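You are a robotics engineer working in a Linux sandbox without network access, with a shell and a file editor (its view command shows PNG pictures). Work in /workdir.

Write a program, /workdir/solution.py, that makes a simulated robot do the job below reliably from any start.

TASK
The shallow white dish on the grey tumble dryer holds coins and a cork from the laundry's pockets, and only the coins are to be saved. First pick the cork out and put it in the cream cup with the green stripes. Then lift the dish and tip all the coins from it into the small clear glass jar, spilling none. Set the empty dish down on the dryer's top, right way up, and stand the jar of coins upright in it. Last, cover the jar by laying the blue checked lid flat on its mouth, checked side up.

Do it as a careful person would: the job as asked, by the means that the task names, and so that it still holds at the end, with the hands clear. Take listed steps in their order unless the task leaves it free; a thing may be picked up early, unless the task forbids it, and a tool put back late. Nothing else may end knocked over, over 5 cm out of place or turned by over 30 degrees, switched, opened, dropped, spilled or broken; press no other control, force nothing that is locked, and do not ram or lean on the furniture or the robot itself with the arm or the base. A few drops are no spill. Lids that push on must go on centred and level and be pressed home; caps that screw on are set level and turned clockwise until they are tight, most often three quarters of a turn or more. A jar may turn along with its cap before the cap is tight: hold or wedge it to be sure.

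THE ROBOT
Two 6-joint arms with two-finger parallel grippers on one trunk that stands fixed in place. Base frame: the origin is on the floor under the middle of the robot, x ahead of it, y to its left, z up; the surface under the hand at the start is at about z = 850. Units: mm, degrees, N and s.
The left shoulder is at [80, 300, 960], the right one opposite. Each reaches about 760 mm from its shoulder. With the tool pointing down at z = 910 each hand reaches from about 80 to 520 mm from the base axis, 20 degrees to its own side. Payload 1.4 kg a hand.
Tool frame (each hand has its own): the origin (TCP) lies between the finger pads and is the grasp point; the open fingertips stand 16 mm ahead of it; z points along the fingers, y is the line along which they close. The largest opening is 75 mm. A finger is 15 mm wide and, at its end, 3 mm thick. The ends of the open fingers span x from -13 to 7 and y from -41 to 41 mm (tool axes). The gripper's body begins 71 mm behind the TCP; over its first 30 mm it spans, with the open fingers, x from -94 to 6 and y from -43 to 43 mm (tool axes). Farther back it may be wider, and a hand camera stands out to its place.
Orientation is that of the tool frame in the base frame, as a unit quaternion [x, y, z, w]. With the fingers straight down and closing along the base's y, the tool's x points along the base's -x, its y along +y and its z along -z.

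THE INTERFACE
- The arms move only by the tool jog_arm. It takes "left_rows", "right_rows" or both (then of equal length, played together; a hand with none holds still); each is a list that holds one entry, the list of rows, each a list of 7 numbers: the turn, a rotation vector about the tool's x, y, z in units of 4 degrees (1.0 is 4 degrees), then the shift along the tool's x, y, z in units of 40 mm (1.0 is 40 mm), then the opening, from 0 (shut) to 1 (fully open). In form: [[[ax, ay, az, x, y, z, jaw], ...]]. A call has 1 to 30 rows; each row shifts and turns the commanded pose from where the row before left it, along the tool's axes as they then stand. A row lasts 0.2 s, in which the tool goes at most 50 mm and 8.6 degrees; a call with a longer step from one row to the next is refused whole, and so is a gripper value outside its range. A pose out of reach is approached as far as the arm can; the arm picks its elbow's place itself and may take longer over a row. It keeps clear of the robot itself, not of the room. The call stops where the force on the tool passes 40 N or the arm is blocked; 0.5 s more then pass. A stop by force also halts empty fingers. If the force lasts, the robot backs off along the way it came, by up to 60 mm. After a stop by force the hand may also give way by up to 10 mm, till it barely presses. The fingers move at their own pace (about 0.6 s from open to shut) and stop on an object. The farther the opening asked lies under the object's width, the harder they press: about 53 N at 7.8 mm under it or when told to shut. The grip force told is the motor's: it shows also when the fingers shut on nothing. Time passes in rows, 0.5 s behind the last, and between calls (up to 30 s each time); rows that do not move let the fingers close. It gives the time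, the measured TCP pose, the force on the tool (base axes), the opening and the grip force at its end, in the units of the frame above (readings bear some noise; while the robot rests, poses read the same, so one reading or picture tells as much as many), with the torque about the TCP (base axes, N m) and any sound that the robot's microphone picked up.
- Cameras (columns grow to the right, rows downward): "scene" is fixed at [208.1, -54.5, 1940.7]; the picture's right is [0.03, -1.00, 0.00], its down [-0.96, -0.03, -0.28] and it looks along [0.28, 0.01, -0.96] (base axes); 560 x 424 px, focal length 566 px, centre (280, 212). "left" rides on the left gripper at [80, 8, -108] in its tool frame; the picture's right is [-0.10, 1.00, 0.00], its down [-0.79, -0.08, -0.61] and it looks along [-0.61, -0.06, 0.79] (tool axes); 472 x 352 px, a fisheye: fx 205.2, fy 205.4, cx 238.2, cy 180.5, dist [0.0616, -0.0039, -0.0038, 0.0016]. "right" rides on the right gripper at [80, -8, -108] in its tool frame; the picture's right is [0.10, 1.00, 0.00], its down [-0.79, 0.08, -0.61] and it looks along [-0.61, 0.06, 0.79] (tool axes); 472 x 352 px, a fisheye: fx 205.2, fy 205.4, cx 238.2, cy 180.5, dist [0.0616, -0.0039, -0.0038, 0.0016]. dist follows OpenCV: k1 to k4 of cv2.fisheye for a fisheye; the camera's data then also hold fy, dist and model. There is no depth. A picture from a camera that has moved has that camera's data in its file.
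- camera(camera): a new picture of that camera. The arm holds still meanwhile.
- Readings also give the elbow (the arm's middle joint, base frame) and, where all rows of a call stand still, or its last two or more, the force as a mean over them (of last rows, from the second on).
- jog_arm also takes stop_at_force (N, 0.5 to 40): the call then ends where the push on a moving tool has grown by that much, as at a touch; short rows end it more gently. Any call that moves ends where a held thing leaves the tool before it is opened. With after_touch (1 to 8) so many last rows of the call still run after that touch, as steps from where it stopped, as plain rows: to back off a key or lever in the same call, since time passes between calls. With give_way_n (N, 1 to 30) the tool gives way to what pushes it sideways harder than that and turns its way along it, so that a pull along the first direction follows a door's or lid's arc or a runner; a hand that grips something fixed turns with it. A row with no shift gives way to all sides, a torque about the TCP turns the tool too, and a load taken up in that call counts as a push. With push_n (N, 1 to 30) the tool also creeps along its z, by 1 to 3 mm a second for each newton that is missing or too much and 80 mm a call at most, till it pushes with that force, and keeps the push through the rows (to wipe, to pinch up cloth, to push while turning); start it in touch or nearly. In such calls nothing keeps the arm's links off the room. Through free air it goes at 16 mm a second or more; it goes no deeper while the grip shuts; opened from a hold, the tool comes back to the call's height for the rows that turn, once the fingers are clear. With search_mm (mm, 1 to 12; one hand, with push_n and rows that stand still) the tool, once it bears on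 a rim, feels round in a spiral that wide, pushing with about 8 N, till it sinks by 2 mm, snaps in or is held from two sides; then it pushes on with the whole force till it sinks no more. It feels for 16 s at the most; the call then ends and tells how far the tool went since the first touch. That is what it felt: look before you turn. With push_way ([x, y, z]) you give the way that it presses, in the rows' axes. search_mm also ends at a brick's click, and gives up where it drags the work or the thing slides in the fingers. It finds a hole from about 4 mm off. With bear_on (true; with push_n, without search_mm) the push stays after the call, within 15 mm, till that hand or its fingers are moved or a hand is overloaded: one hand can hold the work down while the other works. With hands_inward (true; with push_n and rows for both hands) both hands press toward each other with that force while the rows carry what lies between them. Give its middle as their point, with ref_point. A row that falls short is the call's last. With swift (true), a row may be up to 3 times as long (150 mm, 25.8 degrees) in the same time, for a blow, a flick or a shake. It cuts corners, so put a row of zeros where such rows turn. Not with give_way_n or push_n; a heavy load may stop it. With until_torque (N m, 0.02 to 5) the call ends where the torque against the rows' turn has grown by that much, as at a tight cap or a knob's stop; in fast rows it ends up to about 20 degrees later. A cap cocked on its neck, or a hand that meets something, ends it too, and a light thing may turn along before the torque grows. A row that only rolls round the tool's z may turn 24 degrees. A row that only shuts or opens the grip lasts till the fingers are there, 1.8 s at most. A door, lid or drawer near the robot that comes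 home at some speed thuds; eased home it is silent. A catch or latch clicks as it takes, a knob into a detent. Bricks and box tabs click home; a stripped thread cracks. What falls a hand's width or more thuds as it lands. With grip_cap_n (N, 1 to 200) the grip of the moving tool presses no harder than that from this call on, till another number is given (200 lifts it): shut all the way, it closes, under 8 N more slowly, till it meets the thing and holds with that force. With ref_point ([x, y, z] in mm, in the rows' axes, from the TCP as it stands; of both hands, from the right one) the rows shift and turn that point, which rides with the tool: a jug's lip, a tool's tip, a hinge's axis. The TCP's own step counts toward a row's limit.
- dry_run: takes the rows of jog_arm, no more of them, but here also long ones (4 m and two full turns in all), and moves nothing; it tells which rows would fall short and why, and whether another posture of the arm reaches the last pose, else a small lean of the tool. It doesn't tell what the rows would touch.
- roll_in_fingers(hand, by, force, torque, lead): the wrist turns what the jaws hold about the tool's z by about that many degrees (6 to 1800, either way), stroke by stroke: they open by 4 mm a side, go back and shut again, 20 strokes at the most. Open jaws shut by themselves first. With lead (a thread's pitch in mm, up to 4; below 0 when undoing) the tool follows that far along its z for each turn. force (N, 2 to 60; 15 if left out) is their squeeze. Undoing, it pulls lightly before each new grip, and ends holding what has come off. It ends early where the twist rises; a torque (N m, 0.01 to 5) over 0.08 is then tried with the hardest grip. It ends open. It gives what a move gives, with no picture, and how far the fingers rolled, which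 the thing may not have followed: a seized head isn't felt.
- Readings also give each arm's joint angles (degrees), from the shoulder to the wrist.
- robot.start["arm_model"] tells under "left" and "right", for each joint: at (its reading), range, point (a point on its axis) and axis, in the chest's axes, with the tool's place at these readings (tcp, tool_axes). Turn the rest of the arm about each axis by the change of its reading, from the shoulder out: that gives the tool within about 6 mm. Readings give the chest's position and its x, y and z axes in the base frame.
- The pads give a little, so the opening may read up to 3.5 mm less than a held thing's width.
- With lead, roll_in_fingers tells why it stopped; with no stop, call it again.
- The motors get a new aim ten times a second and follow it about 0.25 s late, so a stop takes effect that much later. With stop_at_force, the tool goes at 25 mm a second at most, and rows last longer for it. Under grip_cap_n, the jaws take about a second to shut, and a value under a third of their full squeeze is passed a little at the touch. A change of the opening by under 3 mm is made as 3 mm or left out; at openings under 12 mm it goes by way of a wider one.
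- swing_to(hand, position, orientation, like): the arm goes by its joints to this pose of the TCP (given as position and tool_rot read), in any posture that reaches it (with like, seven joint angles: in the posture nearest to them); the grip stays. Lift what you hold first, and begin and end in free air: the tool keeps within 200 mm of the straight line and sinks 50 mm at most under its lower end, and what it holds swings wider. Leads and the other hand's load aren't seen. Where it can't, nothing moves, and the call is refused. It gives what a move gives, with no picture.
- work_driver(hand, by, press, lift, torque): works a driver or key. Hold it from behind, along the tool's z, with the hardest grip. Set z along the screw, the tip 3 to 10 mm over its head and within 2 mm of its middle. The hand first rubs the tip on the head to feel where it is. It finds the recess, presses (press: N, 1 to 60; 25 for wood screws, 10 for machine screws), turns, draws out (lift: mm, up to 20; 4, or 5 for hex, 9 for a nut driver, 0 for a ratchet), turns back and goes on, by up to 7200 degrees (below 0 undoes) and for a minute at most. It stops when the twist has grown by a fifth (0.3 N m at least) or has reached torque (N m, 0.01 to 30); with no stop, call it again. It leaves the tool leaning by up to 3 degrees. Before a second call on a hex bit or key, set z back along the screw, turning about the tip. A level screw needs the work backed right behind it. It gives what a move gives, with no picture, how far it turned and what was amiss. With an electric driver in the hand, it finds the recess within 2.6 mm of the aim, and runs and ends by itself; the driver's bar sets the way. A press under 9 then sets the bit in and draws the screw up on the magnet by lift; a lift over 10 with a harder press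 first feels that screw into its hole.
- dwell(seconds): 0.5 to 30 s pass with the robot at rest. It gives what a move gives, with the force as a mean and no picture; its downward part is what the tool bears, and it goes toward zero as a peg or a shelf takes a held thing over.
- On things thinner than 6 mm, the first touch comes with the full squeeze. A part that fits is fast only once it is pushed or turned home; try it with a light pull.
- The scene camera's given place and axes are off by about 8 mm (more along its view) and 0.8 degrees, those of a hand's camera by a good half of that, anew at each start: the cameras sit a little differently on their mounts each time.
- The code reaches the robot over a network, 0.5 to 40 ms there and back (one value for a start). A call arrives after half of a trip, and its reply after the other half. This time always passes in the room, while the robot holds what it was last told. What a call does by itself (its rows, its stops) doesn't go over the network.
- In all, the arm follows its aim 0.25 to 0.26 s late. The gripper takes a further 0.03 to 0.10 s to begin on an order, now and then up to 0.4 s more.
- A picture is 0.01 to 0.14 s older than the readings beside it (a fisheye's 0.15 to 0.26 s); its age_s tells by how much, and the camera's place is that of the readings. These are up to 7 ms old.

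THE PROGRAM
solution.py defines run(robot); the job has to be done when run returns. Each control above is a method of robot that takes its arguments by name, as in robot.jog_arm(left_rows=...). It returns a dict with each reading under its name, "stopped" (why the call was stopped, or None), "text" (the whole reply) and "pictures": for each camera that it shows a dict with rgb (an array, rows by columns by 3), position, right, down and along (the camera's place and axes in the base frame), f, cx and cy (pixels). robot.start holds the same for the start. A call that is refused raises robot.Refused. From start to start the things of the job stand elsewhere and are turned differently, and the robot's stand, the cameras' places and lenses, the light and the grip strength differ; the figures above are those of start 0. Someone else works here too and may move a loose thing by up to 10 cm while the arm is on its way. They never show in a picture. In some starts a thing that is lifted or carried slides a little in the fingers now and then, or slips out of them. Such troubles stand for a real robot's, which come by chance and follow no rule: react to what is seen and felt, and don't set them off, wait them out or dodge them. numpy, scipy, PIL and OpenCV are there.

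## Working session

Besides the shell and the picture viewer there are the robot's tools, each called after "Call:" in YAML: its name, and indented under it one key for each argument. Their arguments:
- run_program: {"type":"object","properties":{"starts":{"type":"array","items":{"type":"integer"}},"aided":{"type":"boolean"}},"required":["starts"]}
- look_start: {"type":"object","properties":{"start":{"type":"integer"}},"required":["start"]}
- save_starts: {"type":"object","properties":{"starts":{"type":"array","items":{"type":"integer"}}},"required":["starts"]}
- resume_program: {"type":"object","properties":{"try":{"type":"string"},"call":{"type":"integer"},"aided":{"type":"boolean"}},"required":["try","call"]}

Start 0 reads:
time_s: 0.0
left_position: [397.6, 297.5, 885.8]
left_tool_rot: [0.004, 1.0, -0.003, 0.001]
left_wrist_force: [0.7, 0.2, -0.2]
left_moment: [0.0, 0.02, -0.05]
left_grip_width: 75.0
left_grip_force: 0.0
left_joint angles: [0.2, 26.7, 0.0, 93.1, 60.1, 89.6, -0.2]
left_elbow: [199.0, 298.9, 1195.8]
right_position: [397.2, -300.1, 885.2]
right_tool_rot: [-0.004, 1.0, -0.003, 0.001]
right_wrist_force: [0.4, 0.2, 0.2]
right_moment: [-0.01, 0.01, 0.02]
right_grip_width: 75.0
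right_grip_force: 0.0
right_joint angles: [0.2, 26.7, 0.0, 93.3, 59.9, 90.3, -0.3]
right_elbow: [197.8, -300.0, 1196.1]
chest position: [-0.1, -0.0, 959.8]
chest axes: [[1.0, 0.0, 0.0], [0.0, 1.0, 0.0], [0.0, 0.0, 1.0]]
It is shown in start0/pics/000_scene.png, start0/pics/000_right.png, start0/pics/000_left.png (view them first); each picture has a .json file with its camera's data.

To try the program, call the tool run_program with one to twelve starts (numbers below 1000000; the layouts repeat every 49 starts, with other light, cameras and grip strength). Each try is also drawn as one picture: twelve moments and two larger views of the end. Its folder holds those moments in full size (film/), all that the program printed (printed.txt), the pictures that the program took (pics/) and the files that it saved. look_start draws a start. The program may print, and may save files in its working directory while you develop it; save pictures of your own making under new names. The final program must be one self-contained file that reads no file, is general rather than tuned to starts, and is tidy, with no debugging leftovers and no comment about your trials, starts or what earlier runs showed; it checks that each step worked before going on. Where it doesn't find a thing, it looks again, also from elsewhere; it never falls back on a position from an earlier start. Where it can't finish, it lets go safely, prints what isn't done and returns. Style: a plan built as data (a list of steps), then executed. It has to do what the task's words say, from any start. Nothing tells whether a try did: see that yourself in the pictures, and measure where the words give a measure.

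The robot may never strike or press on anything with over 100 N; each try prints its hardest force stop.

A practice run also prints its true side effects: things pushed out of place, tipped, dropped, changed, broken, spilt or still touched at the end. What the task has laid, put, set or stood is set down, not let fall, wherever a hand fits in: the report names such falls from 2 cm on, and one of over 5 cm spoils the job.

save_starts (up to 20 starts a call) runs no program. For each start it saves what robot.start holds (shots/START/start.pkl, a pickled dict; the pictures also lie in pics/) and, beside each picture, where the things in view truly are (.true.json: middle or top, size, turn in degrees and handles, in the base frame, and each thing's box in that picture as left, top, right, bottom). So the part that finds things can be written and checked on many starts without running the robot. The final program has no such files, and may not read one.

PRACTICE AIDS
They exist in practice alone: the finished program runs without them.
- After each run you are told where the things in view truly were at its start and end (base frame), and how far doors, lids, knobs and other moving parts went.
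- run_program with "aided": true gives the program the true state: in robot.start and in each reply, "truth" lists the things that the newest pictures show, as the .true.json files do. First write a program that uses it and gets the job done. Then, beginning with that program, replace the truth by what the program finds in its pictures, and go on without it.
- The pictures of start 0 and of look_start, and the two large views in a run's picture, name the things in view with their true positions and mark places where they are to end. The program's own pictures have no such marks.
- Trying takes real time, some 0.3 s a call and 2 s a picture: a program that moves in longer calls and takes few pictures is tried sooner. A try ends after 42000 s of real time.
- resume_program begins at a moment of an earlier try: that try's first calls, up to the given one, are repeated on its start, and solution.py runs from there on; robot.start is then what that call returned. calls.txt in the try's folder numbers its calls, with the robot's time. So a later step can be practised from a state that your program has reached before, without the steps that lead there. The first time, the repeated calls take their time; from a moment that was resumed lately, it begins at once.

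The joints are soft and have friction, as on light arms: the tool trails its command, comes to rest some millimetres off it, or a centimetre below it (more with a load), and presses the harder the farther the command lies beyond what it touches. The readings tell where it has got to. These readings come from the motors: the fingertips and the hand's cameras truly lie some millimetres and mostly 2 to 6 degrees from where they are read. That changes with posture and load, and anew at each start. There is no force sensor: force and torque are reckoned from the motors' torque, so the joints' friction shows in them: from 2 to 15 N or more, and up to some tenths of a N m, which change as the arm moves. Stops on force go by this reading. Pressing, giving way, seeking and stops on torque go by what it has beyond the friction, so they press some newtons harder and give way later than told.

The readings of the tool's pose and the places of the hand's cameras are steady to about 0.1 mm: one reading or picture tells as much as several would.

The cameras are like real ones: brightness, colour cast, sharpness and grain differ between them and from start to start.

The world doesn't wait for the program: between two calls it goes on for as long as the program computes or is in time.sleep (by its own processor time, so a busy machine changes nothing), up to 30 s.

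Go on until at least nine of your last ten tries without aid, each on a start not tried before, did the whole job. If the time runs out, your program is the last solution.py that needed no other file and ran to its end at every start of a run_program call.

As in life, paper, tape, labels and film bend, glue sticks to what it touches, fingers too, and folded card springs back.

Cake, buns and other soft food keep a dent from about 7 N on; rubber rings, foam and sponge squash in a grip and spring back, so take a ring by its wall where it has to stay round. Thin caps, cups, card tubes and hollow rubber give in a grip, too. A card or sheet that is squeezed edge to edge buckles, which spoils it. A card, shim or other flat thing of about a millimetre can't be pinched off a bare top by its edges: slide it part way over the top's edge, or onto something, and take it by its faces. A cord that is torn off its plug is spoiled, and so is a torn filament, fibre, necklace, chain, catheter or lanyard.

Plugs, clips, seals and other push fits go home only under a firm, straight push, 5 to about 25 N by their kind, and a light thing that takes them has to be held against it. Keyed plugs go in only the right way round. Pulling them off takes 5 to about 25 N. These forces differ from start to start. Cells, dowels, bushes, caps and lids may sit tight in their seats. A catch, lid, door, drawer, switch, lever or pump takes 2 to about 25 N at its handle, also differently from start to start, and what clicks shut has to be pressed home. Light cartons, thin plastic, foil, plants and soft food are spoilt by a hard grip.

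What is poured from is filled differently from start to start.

```bash
cd /workdir; ls -laR . | head -50; cat start0/pics/*.json; nproc; free -g; python3 -c "import cv2, scipy, numpy; print(cv2.__version__, scipy.__version__, numpy.__version__)"; pip list 2>/dev/null
```

```text
.:
total 16
drwxr-xr-x  4 agent agent 4096 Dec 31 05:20 .
drwxr-xr-x 22 root  root  4096 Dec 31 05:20 ..
drwxr-xr-x  2 agent agent 4096 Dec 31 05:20 pics
drwxr-xr-x  3 agent agent 4096 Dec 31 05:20 start0

./pics:
total 8
drwxr-xr-x 2 agent agent 4096 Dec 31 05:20 .
drwxr-xr-x 4 agent agent 4096 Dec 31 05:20 ..

./start0:
total 12
drwxr-xr-x 3 agent agent 4096 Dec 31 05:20 .
drwxr-xr-x 4 agent agent 4096 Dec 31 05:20 ..
drwxr-xr-x 2 agent agent 4096 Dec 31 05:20 pics

./start0/pics:
total 852
drwxr-xr-x 2 agent agent   4096 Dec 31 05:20 .
drwxr-xr-x 3 agent agent   4096 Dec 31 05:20 ..
-rw-r--r-- 1 agent agent    274 Jan  1  1970 000_left.json
-rw-r--r-- 1 agent agent 246236 Jan  1  1970 000_left.png
-rw-r--r-- 1 agent agent    272 Jan  1  1970 000_right.json
-rw-r--r-- 1 agent agent 280117 Jan  1  1970 000_right.png
-rw-r--r-- 1 agent agent    193 Jan  1  1970 000_scene.json
-rw-r--r-- 1 agent agent 316219 Jan  1  1970 000_scene.png
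{"position": [318.2, 306.6, 994.2], "right": [0.1049, 0.9944, -0.0083], "down": [0.7855, -0.0778, 0.6139], "along": [0.6098, -0.0709, -0.7893], "f": 205.2, "cx": 238.2, "cy": 180.5, "fy": 205.4, "dist": [0.0616, -0.0039, -0.0038, 0.0016], "model": "fisheye", "age_s": 0.183}{"position": [317.5, -307.2, 993.3], "right": [-0.105, 0.9945, -0.007], "down": [0.7847, 0.0871, 0.6137], "along": [0.6109, 0.0589, -0.7895], "f": 205.2, "cx": 238.2, "cy": 180.5, "fy": 205.4, "dist": [0.0616, -0.0039, -0.0038, 0.0016], "model": "fisheye", "age_s": 0.244}{"position": [208.1, -54.5, 1940.7], "right": [0.033, -0.9995, 0.0], "down": [-0.9605, -0.0317, -0.2766], "along": [0.2765, 0.0091, -0.961], "f": 566.3, "cx": 280.0, "cy": 212.0, "age_s": 0.06}2
               total        used        free      shared  buff/cache   available
Mem:               3           0           3           0           0           3
Swap:              0           0           0
4.12.0 1.16.1 2.3.5
```

View /workdir/start0/pics/000_scene.png

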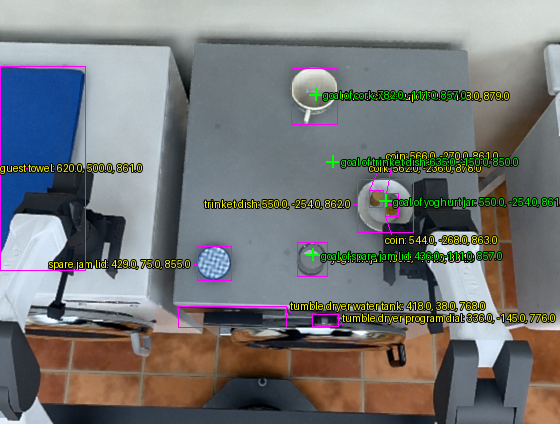

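View /workdir/start0/pics/000_right.png

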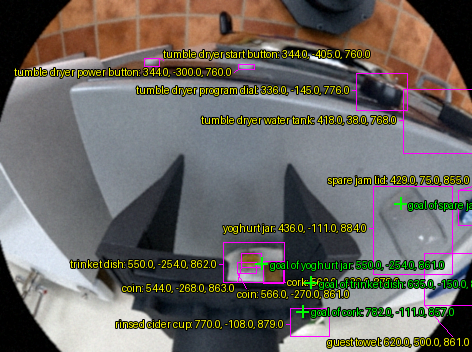

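View /workdir/start0/pics/000_left.png

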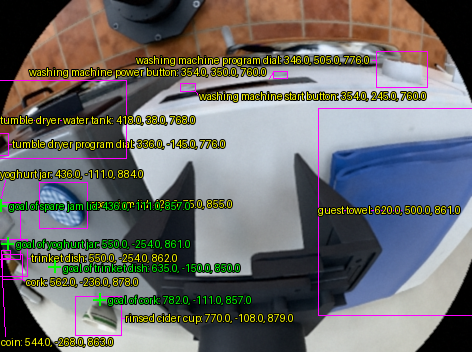

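Call:
save_starts:
  starts: [0,1,2,3,4,5,6,7,8,9,10,11,12,13,14,15,16,17,18,19]

```text
shots/0: start.pkl, pics/000_scene.true.json, pics/000_right.true.json, pics/000_left.true.json
shots/1: start.pkl, pics/000_scene.true.json, pics/000_right.true.json, pics/000_left.true.json
shots/2: start.pkl, pics/000_scene.true.json, pics/000_right.true.json, pics/000_left.true.json
shots/3: start.pkl, pics/000_scene.true.json, pics/000_right.true.json, pics/000_left.true.json
shots/4: start.pkl, pics/000_scene.true.json, pics/000_right.true.json, pics/000_left.true.json
shots/5: start.pkl, pics/000_scene.true.json, pics/000_right.true.json, pics/000_left.true.json
shots/6: start.pkl, pics/000_scene.true.json, pics/000_right.true.json, pics/000_left.true.json
shots/7: start.pkl, pics/000_scene.true.json, pics/000_right.true.json, pics/000_left.true.json
shots/8: start.pkl, pics/000_scene.true.json, pics/000_right.true.json, pics/000_left.true.json
shots/9: start.pkl, pics/000_scene.true.json, pics/000_right.true.json, pics/000_left.true.json
shots/10: start.pkl, pics/000_scene.true.json, pics/000_right.true.json, pics/000_left.true.json
shots/11: start.pkl, pics/000_scene.true.json, pics/000_right.true.json, pics/000_left.true.json
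shots/12: start.pkl, pics/000_scene.true.json, pics/000_right.true.json, pics/000_left.true.json
shots/13: start.pkl, pics/000_scene.true.json, pics/000_right.true.json, pics/000_left.true.json
shots/14: start.pkl, pics/000_scene.true.json, pics/000_right.true.json, pics/000_left.true.json
shots/15: start.pkl, pics/000_scene.true.json, pics/000_right.true.json, pics/000_left.true.json
shots/16: start.pkl, pics/000_scene.true.json, pics/000_right.true.json, pics/000_left.true.json
shots/17: start.pkl, pics/000_scene.true.json, pics/000_right.true.json, pics/000_left.true.json
shots/18: start.pkl, pics/000_scene.true.json, pics/000_right.true.json, pics/000_left.true.json
shots/19: start.pkl, pics/000_scene.true.json, pics/000_right.true.json, pics/000_left.true.json
```

```bash
cd /workdir; ls -R shots/0; cat shots/0/pics/*scene*.true.json; python3 -c "
import pickle
d=pickle.load(open('shots/0/start.pkl','rb'))
for k,v in d.items():
    if k=='pictures':
        for c,p in v.items(): print(c,{a:(b if a!='rgb' else b.shape) for a,b in p.items()})
    else: print(k,':',v)
"
```

```text
shots/0:
pics
start.pkl

shots/0/pics:
000_left.json
000_left.png
000_left.true.json
000_right.json
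000_right.png
000_right.true.json
000_scene.json
000_scene.png
000_scene.true.json
{"time_s": 0.0, "things": [{"name": "cork", "centre": [562.0, -236.0, 878.0], "size": [23.0, 23.0, 40.0], "yaw": -90.0, "tilt": 0, "foot_top_z": [858.0, 898.0], "box": [369, 190, 383, 207]}, {"name": "rinsed cider cup", "centre": [770.0, -108.0, 879.0], "size": [118.0, 94.0, 59.0], "yaw": 167.0, "tilt": 0, "foot_top_z": [850.0, 909.0], "box": [291, 68, 337, 124]}, {"name": "trinket dish", "centre": [550.0, -254.0, 862.0], "size": [110.0, 110.0, 24.0], "yaw": -90.0, "tilt": 0, "foot_top_z": [850.0, 874.0], "box": [357, 179, 413, 232]}, {"name": "yoghurt jar", "centre": [436.0, -111.0, 884.0], "size": [54.0, 54.0, 68.0], "yaw": -161.0, "tilt": 0, "foot_top_z": [850.0, 918.0], "box": [297, 242, 327, 276]}, {"name": "coin", "centre": [544.0, -268.0, 863.0], "size": [24.0, 24.0, 2.0], "yaw": -170.0, "tilt": 6, "foot_top_z": [860.0, 865.0], "box": [385, 204, 398, 216]}, {"name": "coin", "centre": [566.0, -270.0, 861.0], "size": [24.0, 24.0, 2.0], "yaw": -51.0, "tilt": 10, "foot_top_z": [857.0, 865.0], "box": [386, 193, 398, 205]}, {"name": "tumble dryer top", "top": [635.0, -150.0, 850.0], "size": [580.0, 550.0], "yaw": -90.0}, {"name": "spare jam lid", "centre": [429.0, 75.0, 855.0], "size": [66.0, 63.0, 10.0], "yaw": 160.0, "tilt": 0, "foot_top_z": [850.0, 860.0], "box": [197, 246, 231, 280]}, {"name": "tumble dryer power button", "centre": [344.0, -300.0, 760.0], "handles": [[342.0, -300.0, 760.0]], "moves": "slides", "axis": [1.0, 0.0, 0.0], "now": -0.0, "shut_open": [0.0, 2.0]}, {"name": "washing machine start button", "centre": [354.0, 245.0, 760.0], "handles": [[352.0, 245.0, 760.0]], "moves": "slides", "axis": [1.0, 0.0, 0.0], "now": -0.0, "shut_open": [0.0, 2.0]}, {"name": "washing machine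 power button", "centre": [354.0, 350.0, 760.0], "handles": [[352.0, 350.0, 760.0]], "moves": "slides", "axis": [1.0, 0.0, 0.0], "now": -0.0, "shut_open": [0.0, 2.0]}, {"name": "tumble dryer start button", "centre": [344.0, -405.0, 760.0], "handles": [[342.0, -405.0, 760.0]], "moves": "slides", "axis": [1.0, 0.0, 0.0], "now": -0.0, "shut_open": [0.0, 2.0]}, {"name": "tumble dryer program dial", "centre": [336.0, -145.0, 776.0], "handles": [[334.0, -145.0, 776.0]], "moves": "turns", "axis": [1.0, 0.0, 0.0], "pivot": [346.0, -145.0, 776.0], "now": 0.0, "shut_open": [0.0, 315.0], "box": [312, 314, 338, 326]}, {"name": "washing machine program dial", "centre": [346.0, 505.0, 776.0], "handles": [[344.0, 505.0, 776.0]], "moves": "turns", "axis": [1.0, 0.0, 0.0], "pivot": [356.0, 505.0, 776.0], "now": 0.0, "shut_open": [0.0, 315.0]}, {"name": "tumble dryer water tank", "centre": [418.0, 38.0, 768.0], "handles": [[322.0, 40.0, 751.0]], "moves": "slides", "axis": [-1.0, 0.0, 0.0], "now": 0.0, "shut_open": [0.0, 200.0], "box": [178, 306, 286, 327]}, {"name": "guest towel", "centre": [620.0, 500.0, 861.0], "corners": [[831.0, 376.0, 859.0], [836.0, 624.0, 866.0], [404.0, 626.0, 853.0], [408.0, 377.0, 853.0]], "top_z": 878.0, "own_corners": [[404.0, 626.0, 853.0], [405.0, 618.0, 859.0], [402.0, 613.0, 864.0], [420.0, 620.0, 870.0]], "lies_open": 0.26, "box": [0, 66, 85, 270]}]}stopped : None
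text : time_s: 0.0
left_position: [397.6, 297.5, 885.8]
left_tool_rot: [0.004, 1.0, -0.003, 0.001]
left_wrist_force: [0.7, 0.2, -0.2]
left_moment: [0.0, 0.02, -0.05]
left_grip_width: 75.0
left_grip_force: 0.0
left_joint angles: [0.2, 26.7, 0.0, 93.1, 60.1, 89.6, -0.2]
left_elbow: [199.0, 298.9, 1195.8]
right_position: [397.2, -300.1, 885.2]
right_tool_rot: [-0.004, 1.0, -0.003, 0.001]
right_wrist_force: [0.4, 0.2, 0.2]
right_moment: [-0.01, 0.01, 0.02]
right_grip_width: 75.0
right_grip_force: 0.0
right_joint angles: [0.2, 26.7, 0.0, 93.3, 59.9, 90.3, -0.3]
right_elbow: [197.8, -300.0, 1196.1]
chest position: [-0.1, -0.0, 959.8]
chest axes: [[1.0, 0.0, 0.0], [0.0, 1.0, 0.0], [0.0, 0.0, 1.0]]
time_s : 0.0
left_position : [397.6, 297.5, 885.8]
left_tool_rot : [0.004, 1.0, -0.003, 0.001]
left_wrist_force : [0.7, 0.2, -0.2]
left_moment : [0.0, 0.02, -0.05]
left_grip_width : 75.0
left_grip_force : 0.0
left_joint angles : [0.2, 26.7, 0.0, 93.1, 60.1, 89.6, -0.2]
left_elbow : [199.0, 298.9, 1195.8]
right_position : [397.2, -300.1, 885.2]
right_tool_rot : [-0.004, 1.0, -0.003, 0.001]
right_wrist_force : [0.4, 0.2, 0.2]
right_moment : [-0.01, 0.01, 0.02]
right_grip_width : 75.0
right_grip_force : 0.0
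right_joint angles : [0.2, 26.7, 0.0, 93.3, 59.9, 90.3, -0.3]
right_elbow : [197.8, -300.0, 1196.1]
chest position : [-0.1, -0.0, 959.8]
chest axes : [[1.0, 0.0, 0.0], [0.0, 1.0, 0.0], [0.0, 0.0, 1.0]]
scene {'position': array([ 208.1,  -54.5, 1940.7]), 'right': array([ 0.033 , -0.9995,  0.    ]), 'down': array([-0.9605, -0.0317, -0.2766]), 'along': array([ 0.2765,  0.0091, -0.961 ]), 'f': 566.3, 'cx': 280.0, 'cy': 212.0, 'age_s': 0.06, 'rgb': (424, 560, 3)}
right {'position': array([ 317.5, -307.2,  993.3]), 'right': array([-0.105 ,  0.9945, -0.007 ]), 'down': array([0.7847, 0.0871, 0.6137]), 'along': array([ 0.6109,  0.0589, -0.7895]), 'f': 205.2, 'cx': 238.2, 'cy': 180.5, 'fy': 205.4, 'dist': array([ 0.0616, -0.0039, -0.0038,  0.0016]), 'model': 'fisheye', 'age_s': 0.244, 'rgb': (352, 472, 3)}
left {'position': array([318.2, 306.6, 994.2]), 'right': array([ 0.1049,  0.9944, -0.0083]), 'down': array([ 0.7855, -0.0778,  0.6139]), 'along': array([ 0.6098, -0.0709, -0.7893]), 'f': 205.2, 'cx': 238.2, 'cy': 180.5, 'fy': 205.4, 'dist': array([ 0.0616, -0.0039, -0.0038,  0.0016]), 'model': 'fisheye', 'age_s': 0.183, 'rgb': (352, 472, 3)}
arm_model : {'left': {'at': [0.24, 26.73, 0.0, 93.08, 60.09, 89.58, -0.2], 'range': [[-148.0, 173.0], [-88.0, 118.0], [0.0, 0.0], [2.0, 175.0], [-88.0, 88.0], [2.0, 178.0], [-118.0, 118.0]], 'point': [[60.0, 300.0, -40.9], [80.0, 299.9, 0.0], [80.0, 299.9, 0.0], [198.7, 299.4, 235.8], [441.1, 298.4, 166.1], [480.8, 298.2, 92.1], [441.3, 298.1, 56.8]], 'axis': [[0.0, 0.0, -1.0], [0.0042, 1.0, 0.0], [0.0, 0.0, 0.0], [0.0042, 1.0, 0.0], [0.0042, 1.0, 0.0], [1.0, -0.0042, 0.0016], [-0.0016, 0.0074, 1.0]], 'slides': [False, False, False, False, False, False, False], 'tcp': [397.5, 297.5, -74.3], 'tool_axes': [[-1.0, 0.0076, -0.0017], [0.0076, 0.9999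, -0.0073], [0.0016, -0.0074, -1.0]]}, 'right': {'at': [0.16, 26.65, 0.0, 93.28, 59.92, 90.31, -0.27], 'range': [[-148.0, 173.0], [-88.0, 118.0], [0.0, 0.0], [2.0, 175.0], [-88.0, 88.0], [2.0, 178.0], [-118.0, 118.0]], 'point': [[60.0, -300.0, -40.9], [80.0, -299.9, 0.0], [80.0, -299.9, 0.0], [198.4, -299.6, 236.0], [440.7, -298.9, 165.7], [480.4, -298.8, 91.8], [441.0, -299.1, 56.4]], 'axis': [[0.0, 0.0, 1.0], [-0.0029, 1.0, 0.0], [0.0, 0.0, 0.0], [-0.0029, 1.0, 0.0], [-0.0029, 1.0, 0.0], [-1.0, -0.0029, -0.0025], [0.0026, -0.0054, -1.0]], 'slides': [False, False, False, False, False, False, False], 'tcp': [397.3, -300.1, -74.7], 'tool_axes': [[-1.0, -0.0075, -0.0025], [-0.0075, 1.0, -0.0054], [0.0026, -0.0054, -1.0]]}}
```

Call:
save_starts:
  starts: [20,21,22,23,24,25,26,27,28,29]

```text
shots/20: start.pkl, pics/000_scene.true.json, pics/000_right.true.json, pics/000_left.true.json
shots/21: start.pkl, pics/000_scene.true.json, pics/000_right.true.json, pics/000_left.true.json
shots/22: start.pkl, pics/000_scene.true.json, pics/000_right.true.json, pics/000_left.true.json
shots/23: start.pkl, pics/000_scene.true.json, pics/000_right.true.json, pics/000_left.true.json
shots/24: start.pkl, pics/000_scene.true.json, pics/000_right.true.json, pics/000_left.true.json
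shots/25: start.pkl, pics/000_scene.true.json, pics/000_right.true.json, pics/000_left.true.json
shots/26: start.pkl, pics/000_scene.true.json, pics/000_right.true.json, pics/000_left.true.json
shots/27: start.pkl, pics/000_scene.true.json, pics/000_right.true.json, pics/000_left.true.json
shots/28: start.pkl, pics/000_scene.true.json, pics/000_right.true.json, pics/000_left.true.json
shots/29: start.pkl, pics/000_scene.true.json, pics/000_right.true.json, pics/000_left.true.json
```

```bash
cd /workdir; cat > tab.py <<'E'
import json,pickle,glob,sys
for s in sorted(int(x.split('/')[1]) for x in glob.glob('shots/*')):
    T=json.load(open(f'shots/{s}/pics/000_scene.true.json'))['things']
    d=pickle.load(open(f'shots/{s}/start.pkl','rb'))
    o=f'{s} '
    for n in ['trinket dish','cork','yoghurt jar','rinsed cider cup','spare jam lid']:
        for t in T:
            if t['name']==n: o+=f"{n.split()[-1]} {[int(x) for x in t['centre']]}{[int(x) for x in t['size']]} {int(t['yaw'])}/{t['tilt']} ".replace(', ',',')
    o+=str(sum(t['name']=='coin' for t in T))
    for t in T:
        if 'top' in t: o+=f" top {[int(x) for x in t['top']]} {t['yaw']}"
    print(o)
    #print([t['name'] for t in T])
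E
python3 tab.py; python3 -c "
from PIL import Image
W=Image.new('RGB',(560*4,424*3))
for i in range(12):
    W.paste(Image.open(f'shots/{i}/pics/000_scene.png'),(560*(i%4),424*(i//4)))
W.save('/tmp/m.png')"
```

```text
0 dish [550,-254,862][110,110,24] -90/0 cork [562,-236,878][23,23,40] -90/0 jar [436,-111,884][54,54,68] -161/0 cup [770,-108,879][118,94,59] 167/0 lid [429,75,855][66,63,10] 160/0 2 top [635, -150, 850] -90.0
1 dish [680,-170,862][110,110,24] -90/0 cork [692,-152,878][23,23,40] -90/0 jar [610,66,884][54,54,68] -80/0 cup [792,71,879][118,94,59] -134/0 lid [718,240,855][66,63,10] 116/0 2 top [585, 0, 850] -90.0
2 dish [738,-220,862][110,110,24] -90/0 cork [750,-202,878][23,23,40] -90/0 jar [627,1,884][54,54,68] 179/0 cup [766,-7,879][118,94,59] -128/0 lid [708,202,855][66,63,10] -20/0 2 top [635, -50, 850] -90.0
3 dish [592,-70,862][110,110,24] -90/0 cork [604,-52,878][23,23,40] -90/0 jar [412,107,884][54,54,68] -107/0 cup [774,123,879][118,94,59] 117/0 lid [610,264,855][66,63,10] -125/0 2 top [585, 100, 850] -90.0
4 dish [517,-170,862][110,110,24] -90/0 cork [529,-152,878][23,23,40] -90/0 jar [478,-25,884][54,54,68] 180/0 cup [655,-72,879][118,94,59] 17/0 lid [502,118,855][66,63,10] 35/0 2 top [635, 0, 850] -90.0
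5 dish [691,-170,862][110,110,24] -90/0 cork [703,-152,878][23,23,40] -90/0 jar [618,53,884][54,54,68] 92/0 cup [782,-4,879][118,94,59] 37/0 lid [686,231,855][66,63,10] -133/0 2 top [585, 0, 850] -90.0
6 dish [477,-120,862][110,110,24] -90/0 cork [489,-102,878][23,23,40] -90/0 jar [419,81,884][54,54,68] -69/0 cup [592,31,879][118,94,59] 0/0 lid [576,242,855][66,63,10] 166/0 3 top [635, 50, 850] -90.0
7 dish [571,-120,862][110,110,24] -90/0 cork [583,-102,878][23,23,40] -90/0 jar [438,74,884][54,54,68] -158/0 cup [753,-10,879][118,94,59] -28/0 lid [491,264,855][66,63,10] 68/0 2 top [585, 50, 850] -90.0
8 dish [550,-165,862][110,110,24] -90/0 cork [562,-147,878][23,23,40] -90/0 jar [485,-31,884][54,54,68] 165/0 cup [710,-28,879][118,94,59] 105/0 lid [607,137,855][66,63,10] 43/0 2 top [635, -50, 850] -90.0
9 dish [667,-170,862][110,110,24] -90/0 cork [679,-152,878][23,23,40] -90/0 jar [594,-9,884][54,54,68] 35/0 cup [778,11,879][118,94,59] 60/0 lid [615,246,855][66,63,10] -161/0 2 top [585, 0, 850] -90.0
10 dish [550,-161,862][110,110,24] -90/0 cork [562,-143,878][23,23,40] -90/0 jar [446,-38,884][54,54,68] -68/0 cup [725,118,879][118,94,59] 57/0 lid [424,100,855][66,63,10] -176/0 2 top [635, -50, 850] -90.0
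11 dish [472,-170,862][110,110,24] -90/0 cork [484,-152,878][23,23,40] -90/0 jar [412,40,884][54,54,68] -97/0 cup [545,64,879][118,94,59] 95/0 lid [473,203,855][66,63,10] 160/0 2 top [635, 0, 850] -90.0
12 dish [500,110,862][110,110,24] -90/0 cork [512,128,878][23,23,40] -90/0 jar [354,207,884][54,54,68] -171/0 cup [754,292,879][118,94,59] 128/0 lid [438,377,855][66,63,10] -145/0 2 top [585, 200, 850] -90.0
13 dish [459,-220,862][110,110,24] -90/0 cork [471,-202,878][23,23,40] -90/0 jar [436,-106,884][54,54,68] -176/0 cup [712,-103,879][118,94,59] -173/0 lid [503,124,855][66,63,10] -152/0 2 top [635, -50, 850] -90.0
14 dish [453,-220,862][110,110,24] -90/0 cork [465,-202,878][23,23,40] -90/0 jar [434,-11,884][54,54,68] -139/0 cup [681,-24,879][118,94,59] -172/0 lid [527,184,855][66,63,10] 140/0 2 top [635, -50, 850] -90.0
15 dish [583,-220,862][110,110,24] -90/0 cork [595,-202,878][23,23,40] -90/0 jar [447,-36,884][54,54,68] 119/0 cup [633,-70,879][118,94,59] 116/0 lid [474,78,855][66,63,10] -92/0 2 top [635, -50, 850] -90.0
16 dish [650,-170,862][110,110,24] -90/0 cork [662,-152,878][23,23,40] -90/0 jar [585,12,884][54,54,68] 73/0 cup [731,-14,879][118,94,59] -3/0 lid [747,149,855][66,63,10] 81/0 2 top [585, 0, 850] -90.0
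17 dish [515,-220,862][110,110,24] -90/0 cork [527,-202,878][23,23,40] -90/0 jar [485,-15,884][54,54,68] -21/0 cup [632,74,879][118,94,59] -9/0 lid [449,207,855][66,63,10] -125/0 3 top [635, -50, 850] -90.0
18 dish [554,-170,862][110,110,24] -90/0 cork [566,-152,878][23,23,40] -90/0 jar [527,-56,884][54,54,68] -19/0 cup [700,-82,879][118,94,59] -132/0 lid [507,198,855][66,63,10] 162/0 2 top [585, 0, 850] -90.0
19 dish [475,-220,862][110,110,24] -90/0 cork [487,-202,878][23,23,40] -90/0 jar [452,-80,884][54,54,68] -58/0 cup [589,-48,879][118,94,59] -171/0 lid [572,65,855][66,63,10] 160/0 2 top [635, -50, 850] -90.0
20 dish [585,-170,862][110,110,24] -90/0 cork [597,-152,878][23,23,40] -90/0 jar [442,83,884][54,54,68] -133/0 cup [658,10,879][118,94,59] 54/0 lid [449,173,855][66,63,10] -19/0 2 top [585, 0, 850] -90.0
21 dish [482,-220,862][110,110,24] -90/0 cork [494,-202,878][23,23,40] -90/0 jar [418,-73,884][54,54,68] -124/0 cup [749,-73,879][118,94,59] -68/0 lid [496,159,855][66,63,10] 144/0 2 top [635, -50, 850] -90.0
22 dish [593,-170,862][110,110,24] -90/0 cork [605,-152,878][23,23,40] -90/0 jar [463,53,884][54,54,68] -3/0 cup [739,-66,879][118,94,59] -72/0 lid [457,208,855][66,63,10] -128/0 2 top [585, 0, 850] -90.0
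23 dish [693,-70,862][110,110,24] -90/0 cork [705,-52,878][23,23,40] -90/0 jar [612,130,884][54,54,68] 39/0 cup [784,106,879][118,94,59] -144/0 lid [632,274,855][66,63,10] 153/0 2 top [585, 100, 850] -90.0
24 dish [593,-220,862][110,110,24] -90/0 cork [605,-202,878][23,23,40] -90/0 jar [426,-87,884][54,54,68] -146/0 cup [828,-153,879][118,94,59] -11/0 lid [524,164,855][66,63,10] 120/0 2 top [635, -50, 850] -90.0
25 dish [631,-220,862][110,110,24] -90/0 cork [643,-202,878][23,23,40] -90/0 jar [448,-46,884][54,54,68] -101/0 cup [765,64,879][118,94,59] 30/0 lid [581,105,855][66,63,10] -113/0 2 top [635, -50, 850] -90.0
26 dish [676,-170,862][110,110,24] -90/0 cork [688,-152,878][23,23,40] -90/0 jar [558,-60,884][54,54,68] -76/0 cup [821,-135,879][118,94,59] -76/0 lid [625,155,855][66,63,10] 49/0 2 top [585, 0, 850] -90.0
27 dish [627,-70,862][110,110,24] -90/0 cork [639,-52,878][23,23,40] -90/0 jar [571,144,884][54,54,68] 56/0 cup [813,142,879][118,94,59] 68/0 lid [614,265,855][66,63,10] 117/0 2 top [585, 100, 850] -90.0
28 dish [665,-220,862][110,110,24] -90/0 cork [677,-202,878][23,23,40] -90/0 jar [492,-44,884][54,54,68] -72/0 cup [759,-83,879][118,94,59] 73/0 lid [692,84,855][66,63,10] 127/0 2 top [585, -50, 850] -90.0
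29 dish [558,-270,862][110,110,24] -90/0 cork [570,-252,878][23,23,40] -90/0 jar [510,-16,884][54,54,68] -113/0 cup [820,-142,879][118,94,59] 90/0 lid [393,20,855][66,63,10] -97/0 2 top [585, -100, 850] -90.0
```

View /tmp/m.png

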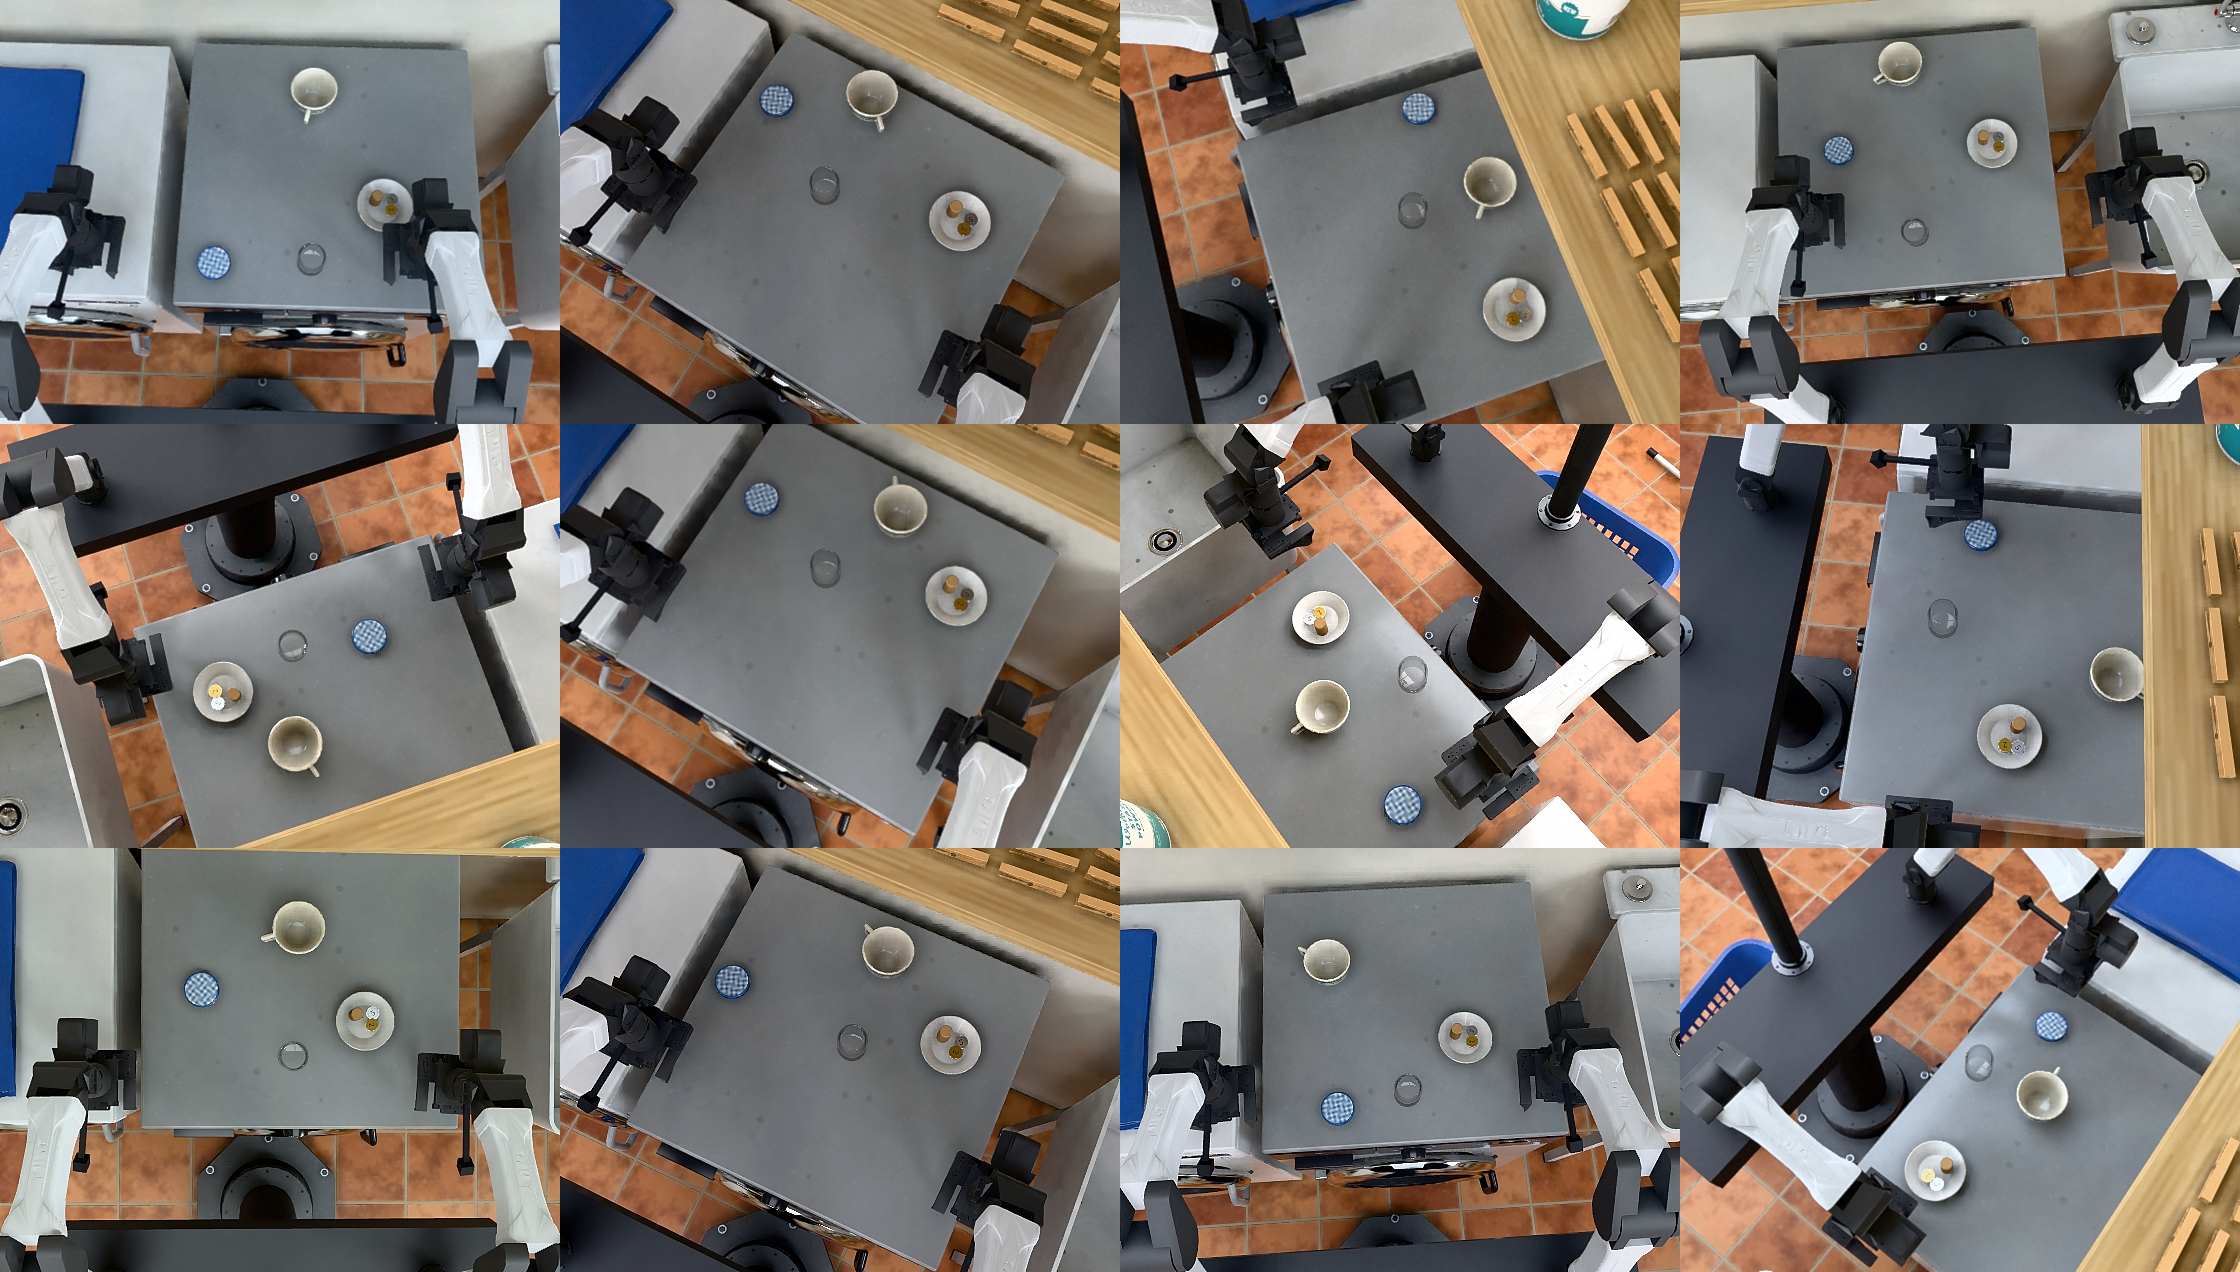

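```bash
cd /workdir; cat > m2.py <<'E'
from PIL import Image
import json,pickle
W=Image.new('RGB',(300*6,300*4))
for j,s in enumerate([1,4,6,7,17,12]):
    T=json.load(open(f'shots/{s}/pics/000_scene.true.json'))['things']
    im=Image.open(f'shots/{s}/pics/000_scene.png')
    for i,n in enumerate(['trinket dish','yoghurt jar','rinsed cider cup','spare jam lid']):
        t=[t for t in T if t['name']==n][0]
        if 'box' not in t: continue
        b=t['box'];cx=(b[0]+b[2])//2;cy=(b[1]+b[3])//2
        W.paste(im.crop((cx-40,cy-40,cx+40,cy+40)).resize((300,300),Image.BICUBIC),(300*j,300*i))
W.save('/tmp/m.png')
for s in range(30):
    d=pickle.load(open(f'shots/{s}/start.pkl','rb'))
    p=d['pictures']
    T=json.load(open(f'shots/{s}/pics/000_scene.true.json'))['things']
    print(s,p['scene']['position'],p['scene']['along'],p['scene']['f'],p['right']['f'],p['right']['position'],d['right_position'],[ (t['centre'],t['size'][0],t['tilt']) for t in T if t['name']=='coin'][:0], set(t['name'] for t in T if 'machine' not in t['name'] and 'tumble' not in t['name'])-{'cork','coin','trinket dish','yoghurt jar','rinsed cider cup','spare jam lid'})
W=Image.new('RGB',(944*2,704*2))
for i,(s,h) in enumerate([(0,'right'),(13,'right'),(12,'left'),(7,'left')]):
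    W.paste(Image.open(f'shots/{s}/pics/000_{h}.png').resize((944,704),Image.BICUBIC),(944*(i%2),704*(i//2)))
W.save('/tmp/m2.png')
E
python3 m2.py
```

```text
0 [ 208.1  -54.5 1940.7] [ 0.2765  0.0091 -0.961 ] 566.3 205.2 [ 317.5 -307.2  993.3] [397.2, -300.1, 885.2] [] {'guest towel'}
1 [ 337.8 -135.7 1856.2] [ 0.2427  0.1438 -0.9594] 582.5 205.2 [ 317.4 -308.2  992.2] [398.3, -299.6, 884.5] [] {'guest towel'}
2 [ 509.9 -275.3 1884.9] [ 0.0898  0.2702 -0.9586] 582.5 205.2 [ 317.9 -307.1  992.2] [397.6, -297.4, 884.3] [] {'guest towel'}
3 [ 269.9   15.7 1882.4] [ 0.1905 -0.0167 -0.9816] 486.2 205.2 [ 317.7 -308.8  992.3] [397.2, -300.8, 884.4] [] set()
4 [ 608.   -90.6 1935.8] [-0.1515  0.0508 -0.9872] 580.9 205.2 [ 316.8 -308.2  992.6] [397.1, -299.8, 884.2] [] {'guest towel'}
5 [ 319.9 -144.3 1853.5] [ 0.207   0.1206 -0.9709] 582.5 205.2 [ 315.6 -309.   991.5] [398.5, -299.9, 884.8] [] {'guest towel'}
6 [ 635.9  322.5 1895.5] [-0.2302 -0.2853 -0.9304] 582.5 205.2 [ 316.6 -309.8  992.7] [397.0, -302.7, 884.6] [] set()
7 [ 485.1 -306.7 1857.8] [-0.0322  0.342  -0.9392] 582.5 205.2 [ 315.8 -309.3  993.2] [395.7, -302.6, 884.3] [] {'guest towel'}
8 [ 487.3   39.8 1951.7] [-0.0098 -0.0384 -0.9992] 582.5 205.2 [ 317.6 -309.   992.7] [396.6, -300.5, 884.4] [] {'guest towel'}
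9 [ 335.9 -101.8 1879.6] [ 0.2108  0.0963 -0.9728] 582.5 205.2 [ 317.1 -309.2  992.1] [393.4, -302.8, 884.6] [] {'guest towel'}
10 [ 210.    14.6 1906.1] [ 0.2891 -0.0198 -0.9571] 541.2 205.2 [ 318.  -308.9  992.6] [397.2, -300.1, 884.6] [] {'guest towel'}
11 [ 629.6 -315.5 1906.3] [-0.23    0.2961 -0.927 ] 582.5 205.2 [ 317.2 -309.1  991.7] [397.7, -302.6, 883.9] [] {'guest towel'}
12 [ 175.6  265.6 1855.4] [ 0.2746 -0.1678 -0.9468] 500.8 205.2 [ 317.2 -308.2  993.3] [397.5, -299.4, 885.4] [] {'plug'}
13 [ 183.5  142.5 2258.9] [ 0.2513 -0.1746 -0.952 ] 582.5 205.2 [ 316.8 -307.7  993.3] [397.2, -300.3, 885.2] [] {'guest towel'}
14 [ 606.8  270.6 1935.5] [-0.1679 -0.305  -0.9375] 582.5 205.2 [ 317.  -307.9  993.5] [397.7, -300.1, 885.7] [] {'guest towel'}
15 [ 293.7  -71.5 1937.3] [ 0.1877  0.0386 -0.9815] 582.5 205.2 [ 317.8 -310.3  992.3] [397.3, -300.6, 884.3] [] {'guest towel'}
16 [ 381.3  118.8 1892.1] [ 0.1518 -0.1207 -0.981 ] 470.0 205.2 [ 317.5 -306.6  992.2] [398.2, -298.0, 884.6] [] {'guest towel'}
17 [ 266.6  171.5 1883.9] [ 0.177  -0.2473 -0.9526] 478.0 205.2 [ 317.7 -308.6  993.1] [399.2, -300.5, 886.0] [] set()
18 [ 476.4  -41.7 1905.4] [ 0.0254  0.0675 -0.9974] 582.5 205.2 [ 316.  -307.4  993. ] [395.2, -297.1, 884.1] [] {'guest towel'}
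19 [ 327.1  166.  1925.4] [ 0.1077 -0.2409 -0.9646] 521.6 205.2 [ 317.7 -308.9  992.3] [398.4, -300.8, 884.7] [] {'guest towel'}
20 [ 319.3   95.  1908.3] [ 0.1515 -0.1481 -0.9773] 472.8 205.2 [ 317.1 -308.9  992.6] [396.8, -299.4, 884.4] [] {'guest towel'}
21 [ 387.6  219.3 1937.8] [ 0.0552 -0.2581 -0.9645] 572.0 205.2 [ 317.1 -307.7  992.4] [397.8, -300.0, 884.5] [] {'guest towel'}
22 [ 461.8 -355.  1853.5] [ 7.000e-04  3.584e-01 -9.336e-01] 582.5 205.2 [ 318.1 -309.5  992.2] [398.1, -302.5, 884.5] [] {'guest towel'}
23 [ 272.2 -164.5 1862.9] [ 0.2787  0.2389 -0.9302] 582.5 205.2 [ 317.8 -306.7  995. ] [397.5, -298.1, 886.8] [] set()
24 [ 164.    19.7 1895.8] [ 0.331  -0.0262 -0.9433] 536.3 205.2 [ 317.4 -309.3  992.1] [398.1, -300.4, 884.6] [] {'guest towel'}
25 [ 292.4  111.3 1924.1] [ 0.2311 -0.1743 -0.9572] 507.4 205.2 [ 318.7 -310.5  991.6] [399.5, -301.8, 884.0] [] {'guest towel'}
26 [ 245.    32.3 1837.6] [ 0.3144 -0.0548 -0.9477] 545.1 205.2 [ 316.5 -308.8  992.5] [397.1, -301.5, 884.4] [] {'guest towel'}
27 [ 400.   -76.4 1907. ] [ 0.0867  0.1633 -0.9828] 582.5 205.2 [ 316.6 -309.4  992.6] [397.6, -300.2, 884.5] [] set()
28 [ 463.4 -233.4 1908.7] [ 0.0211  0.1934 -0.9809] 582.5 205.2 [ 317.7 -306.   992.8] [397.3, -297.5, 884.3] [] {'guest towel'}
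29 [ 360.3 -109.9 1927.7] [ 0.1637  0.0147 -0.9864] 582.5 205.2 [ 317.8 -310.6  992.4] [397.8, -300.8, 884.4] [] {'guest towel'}
```

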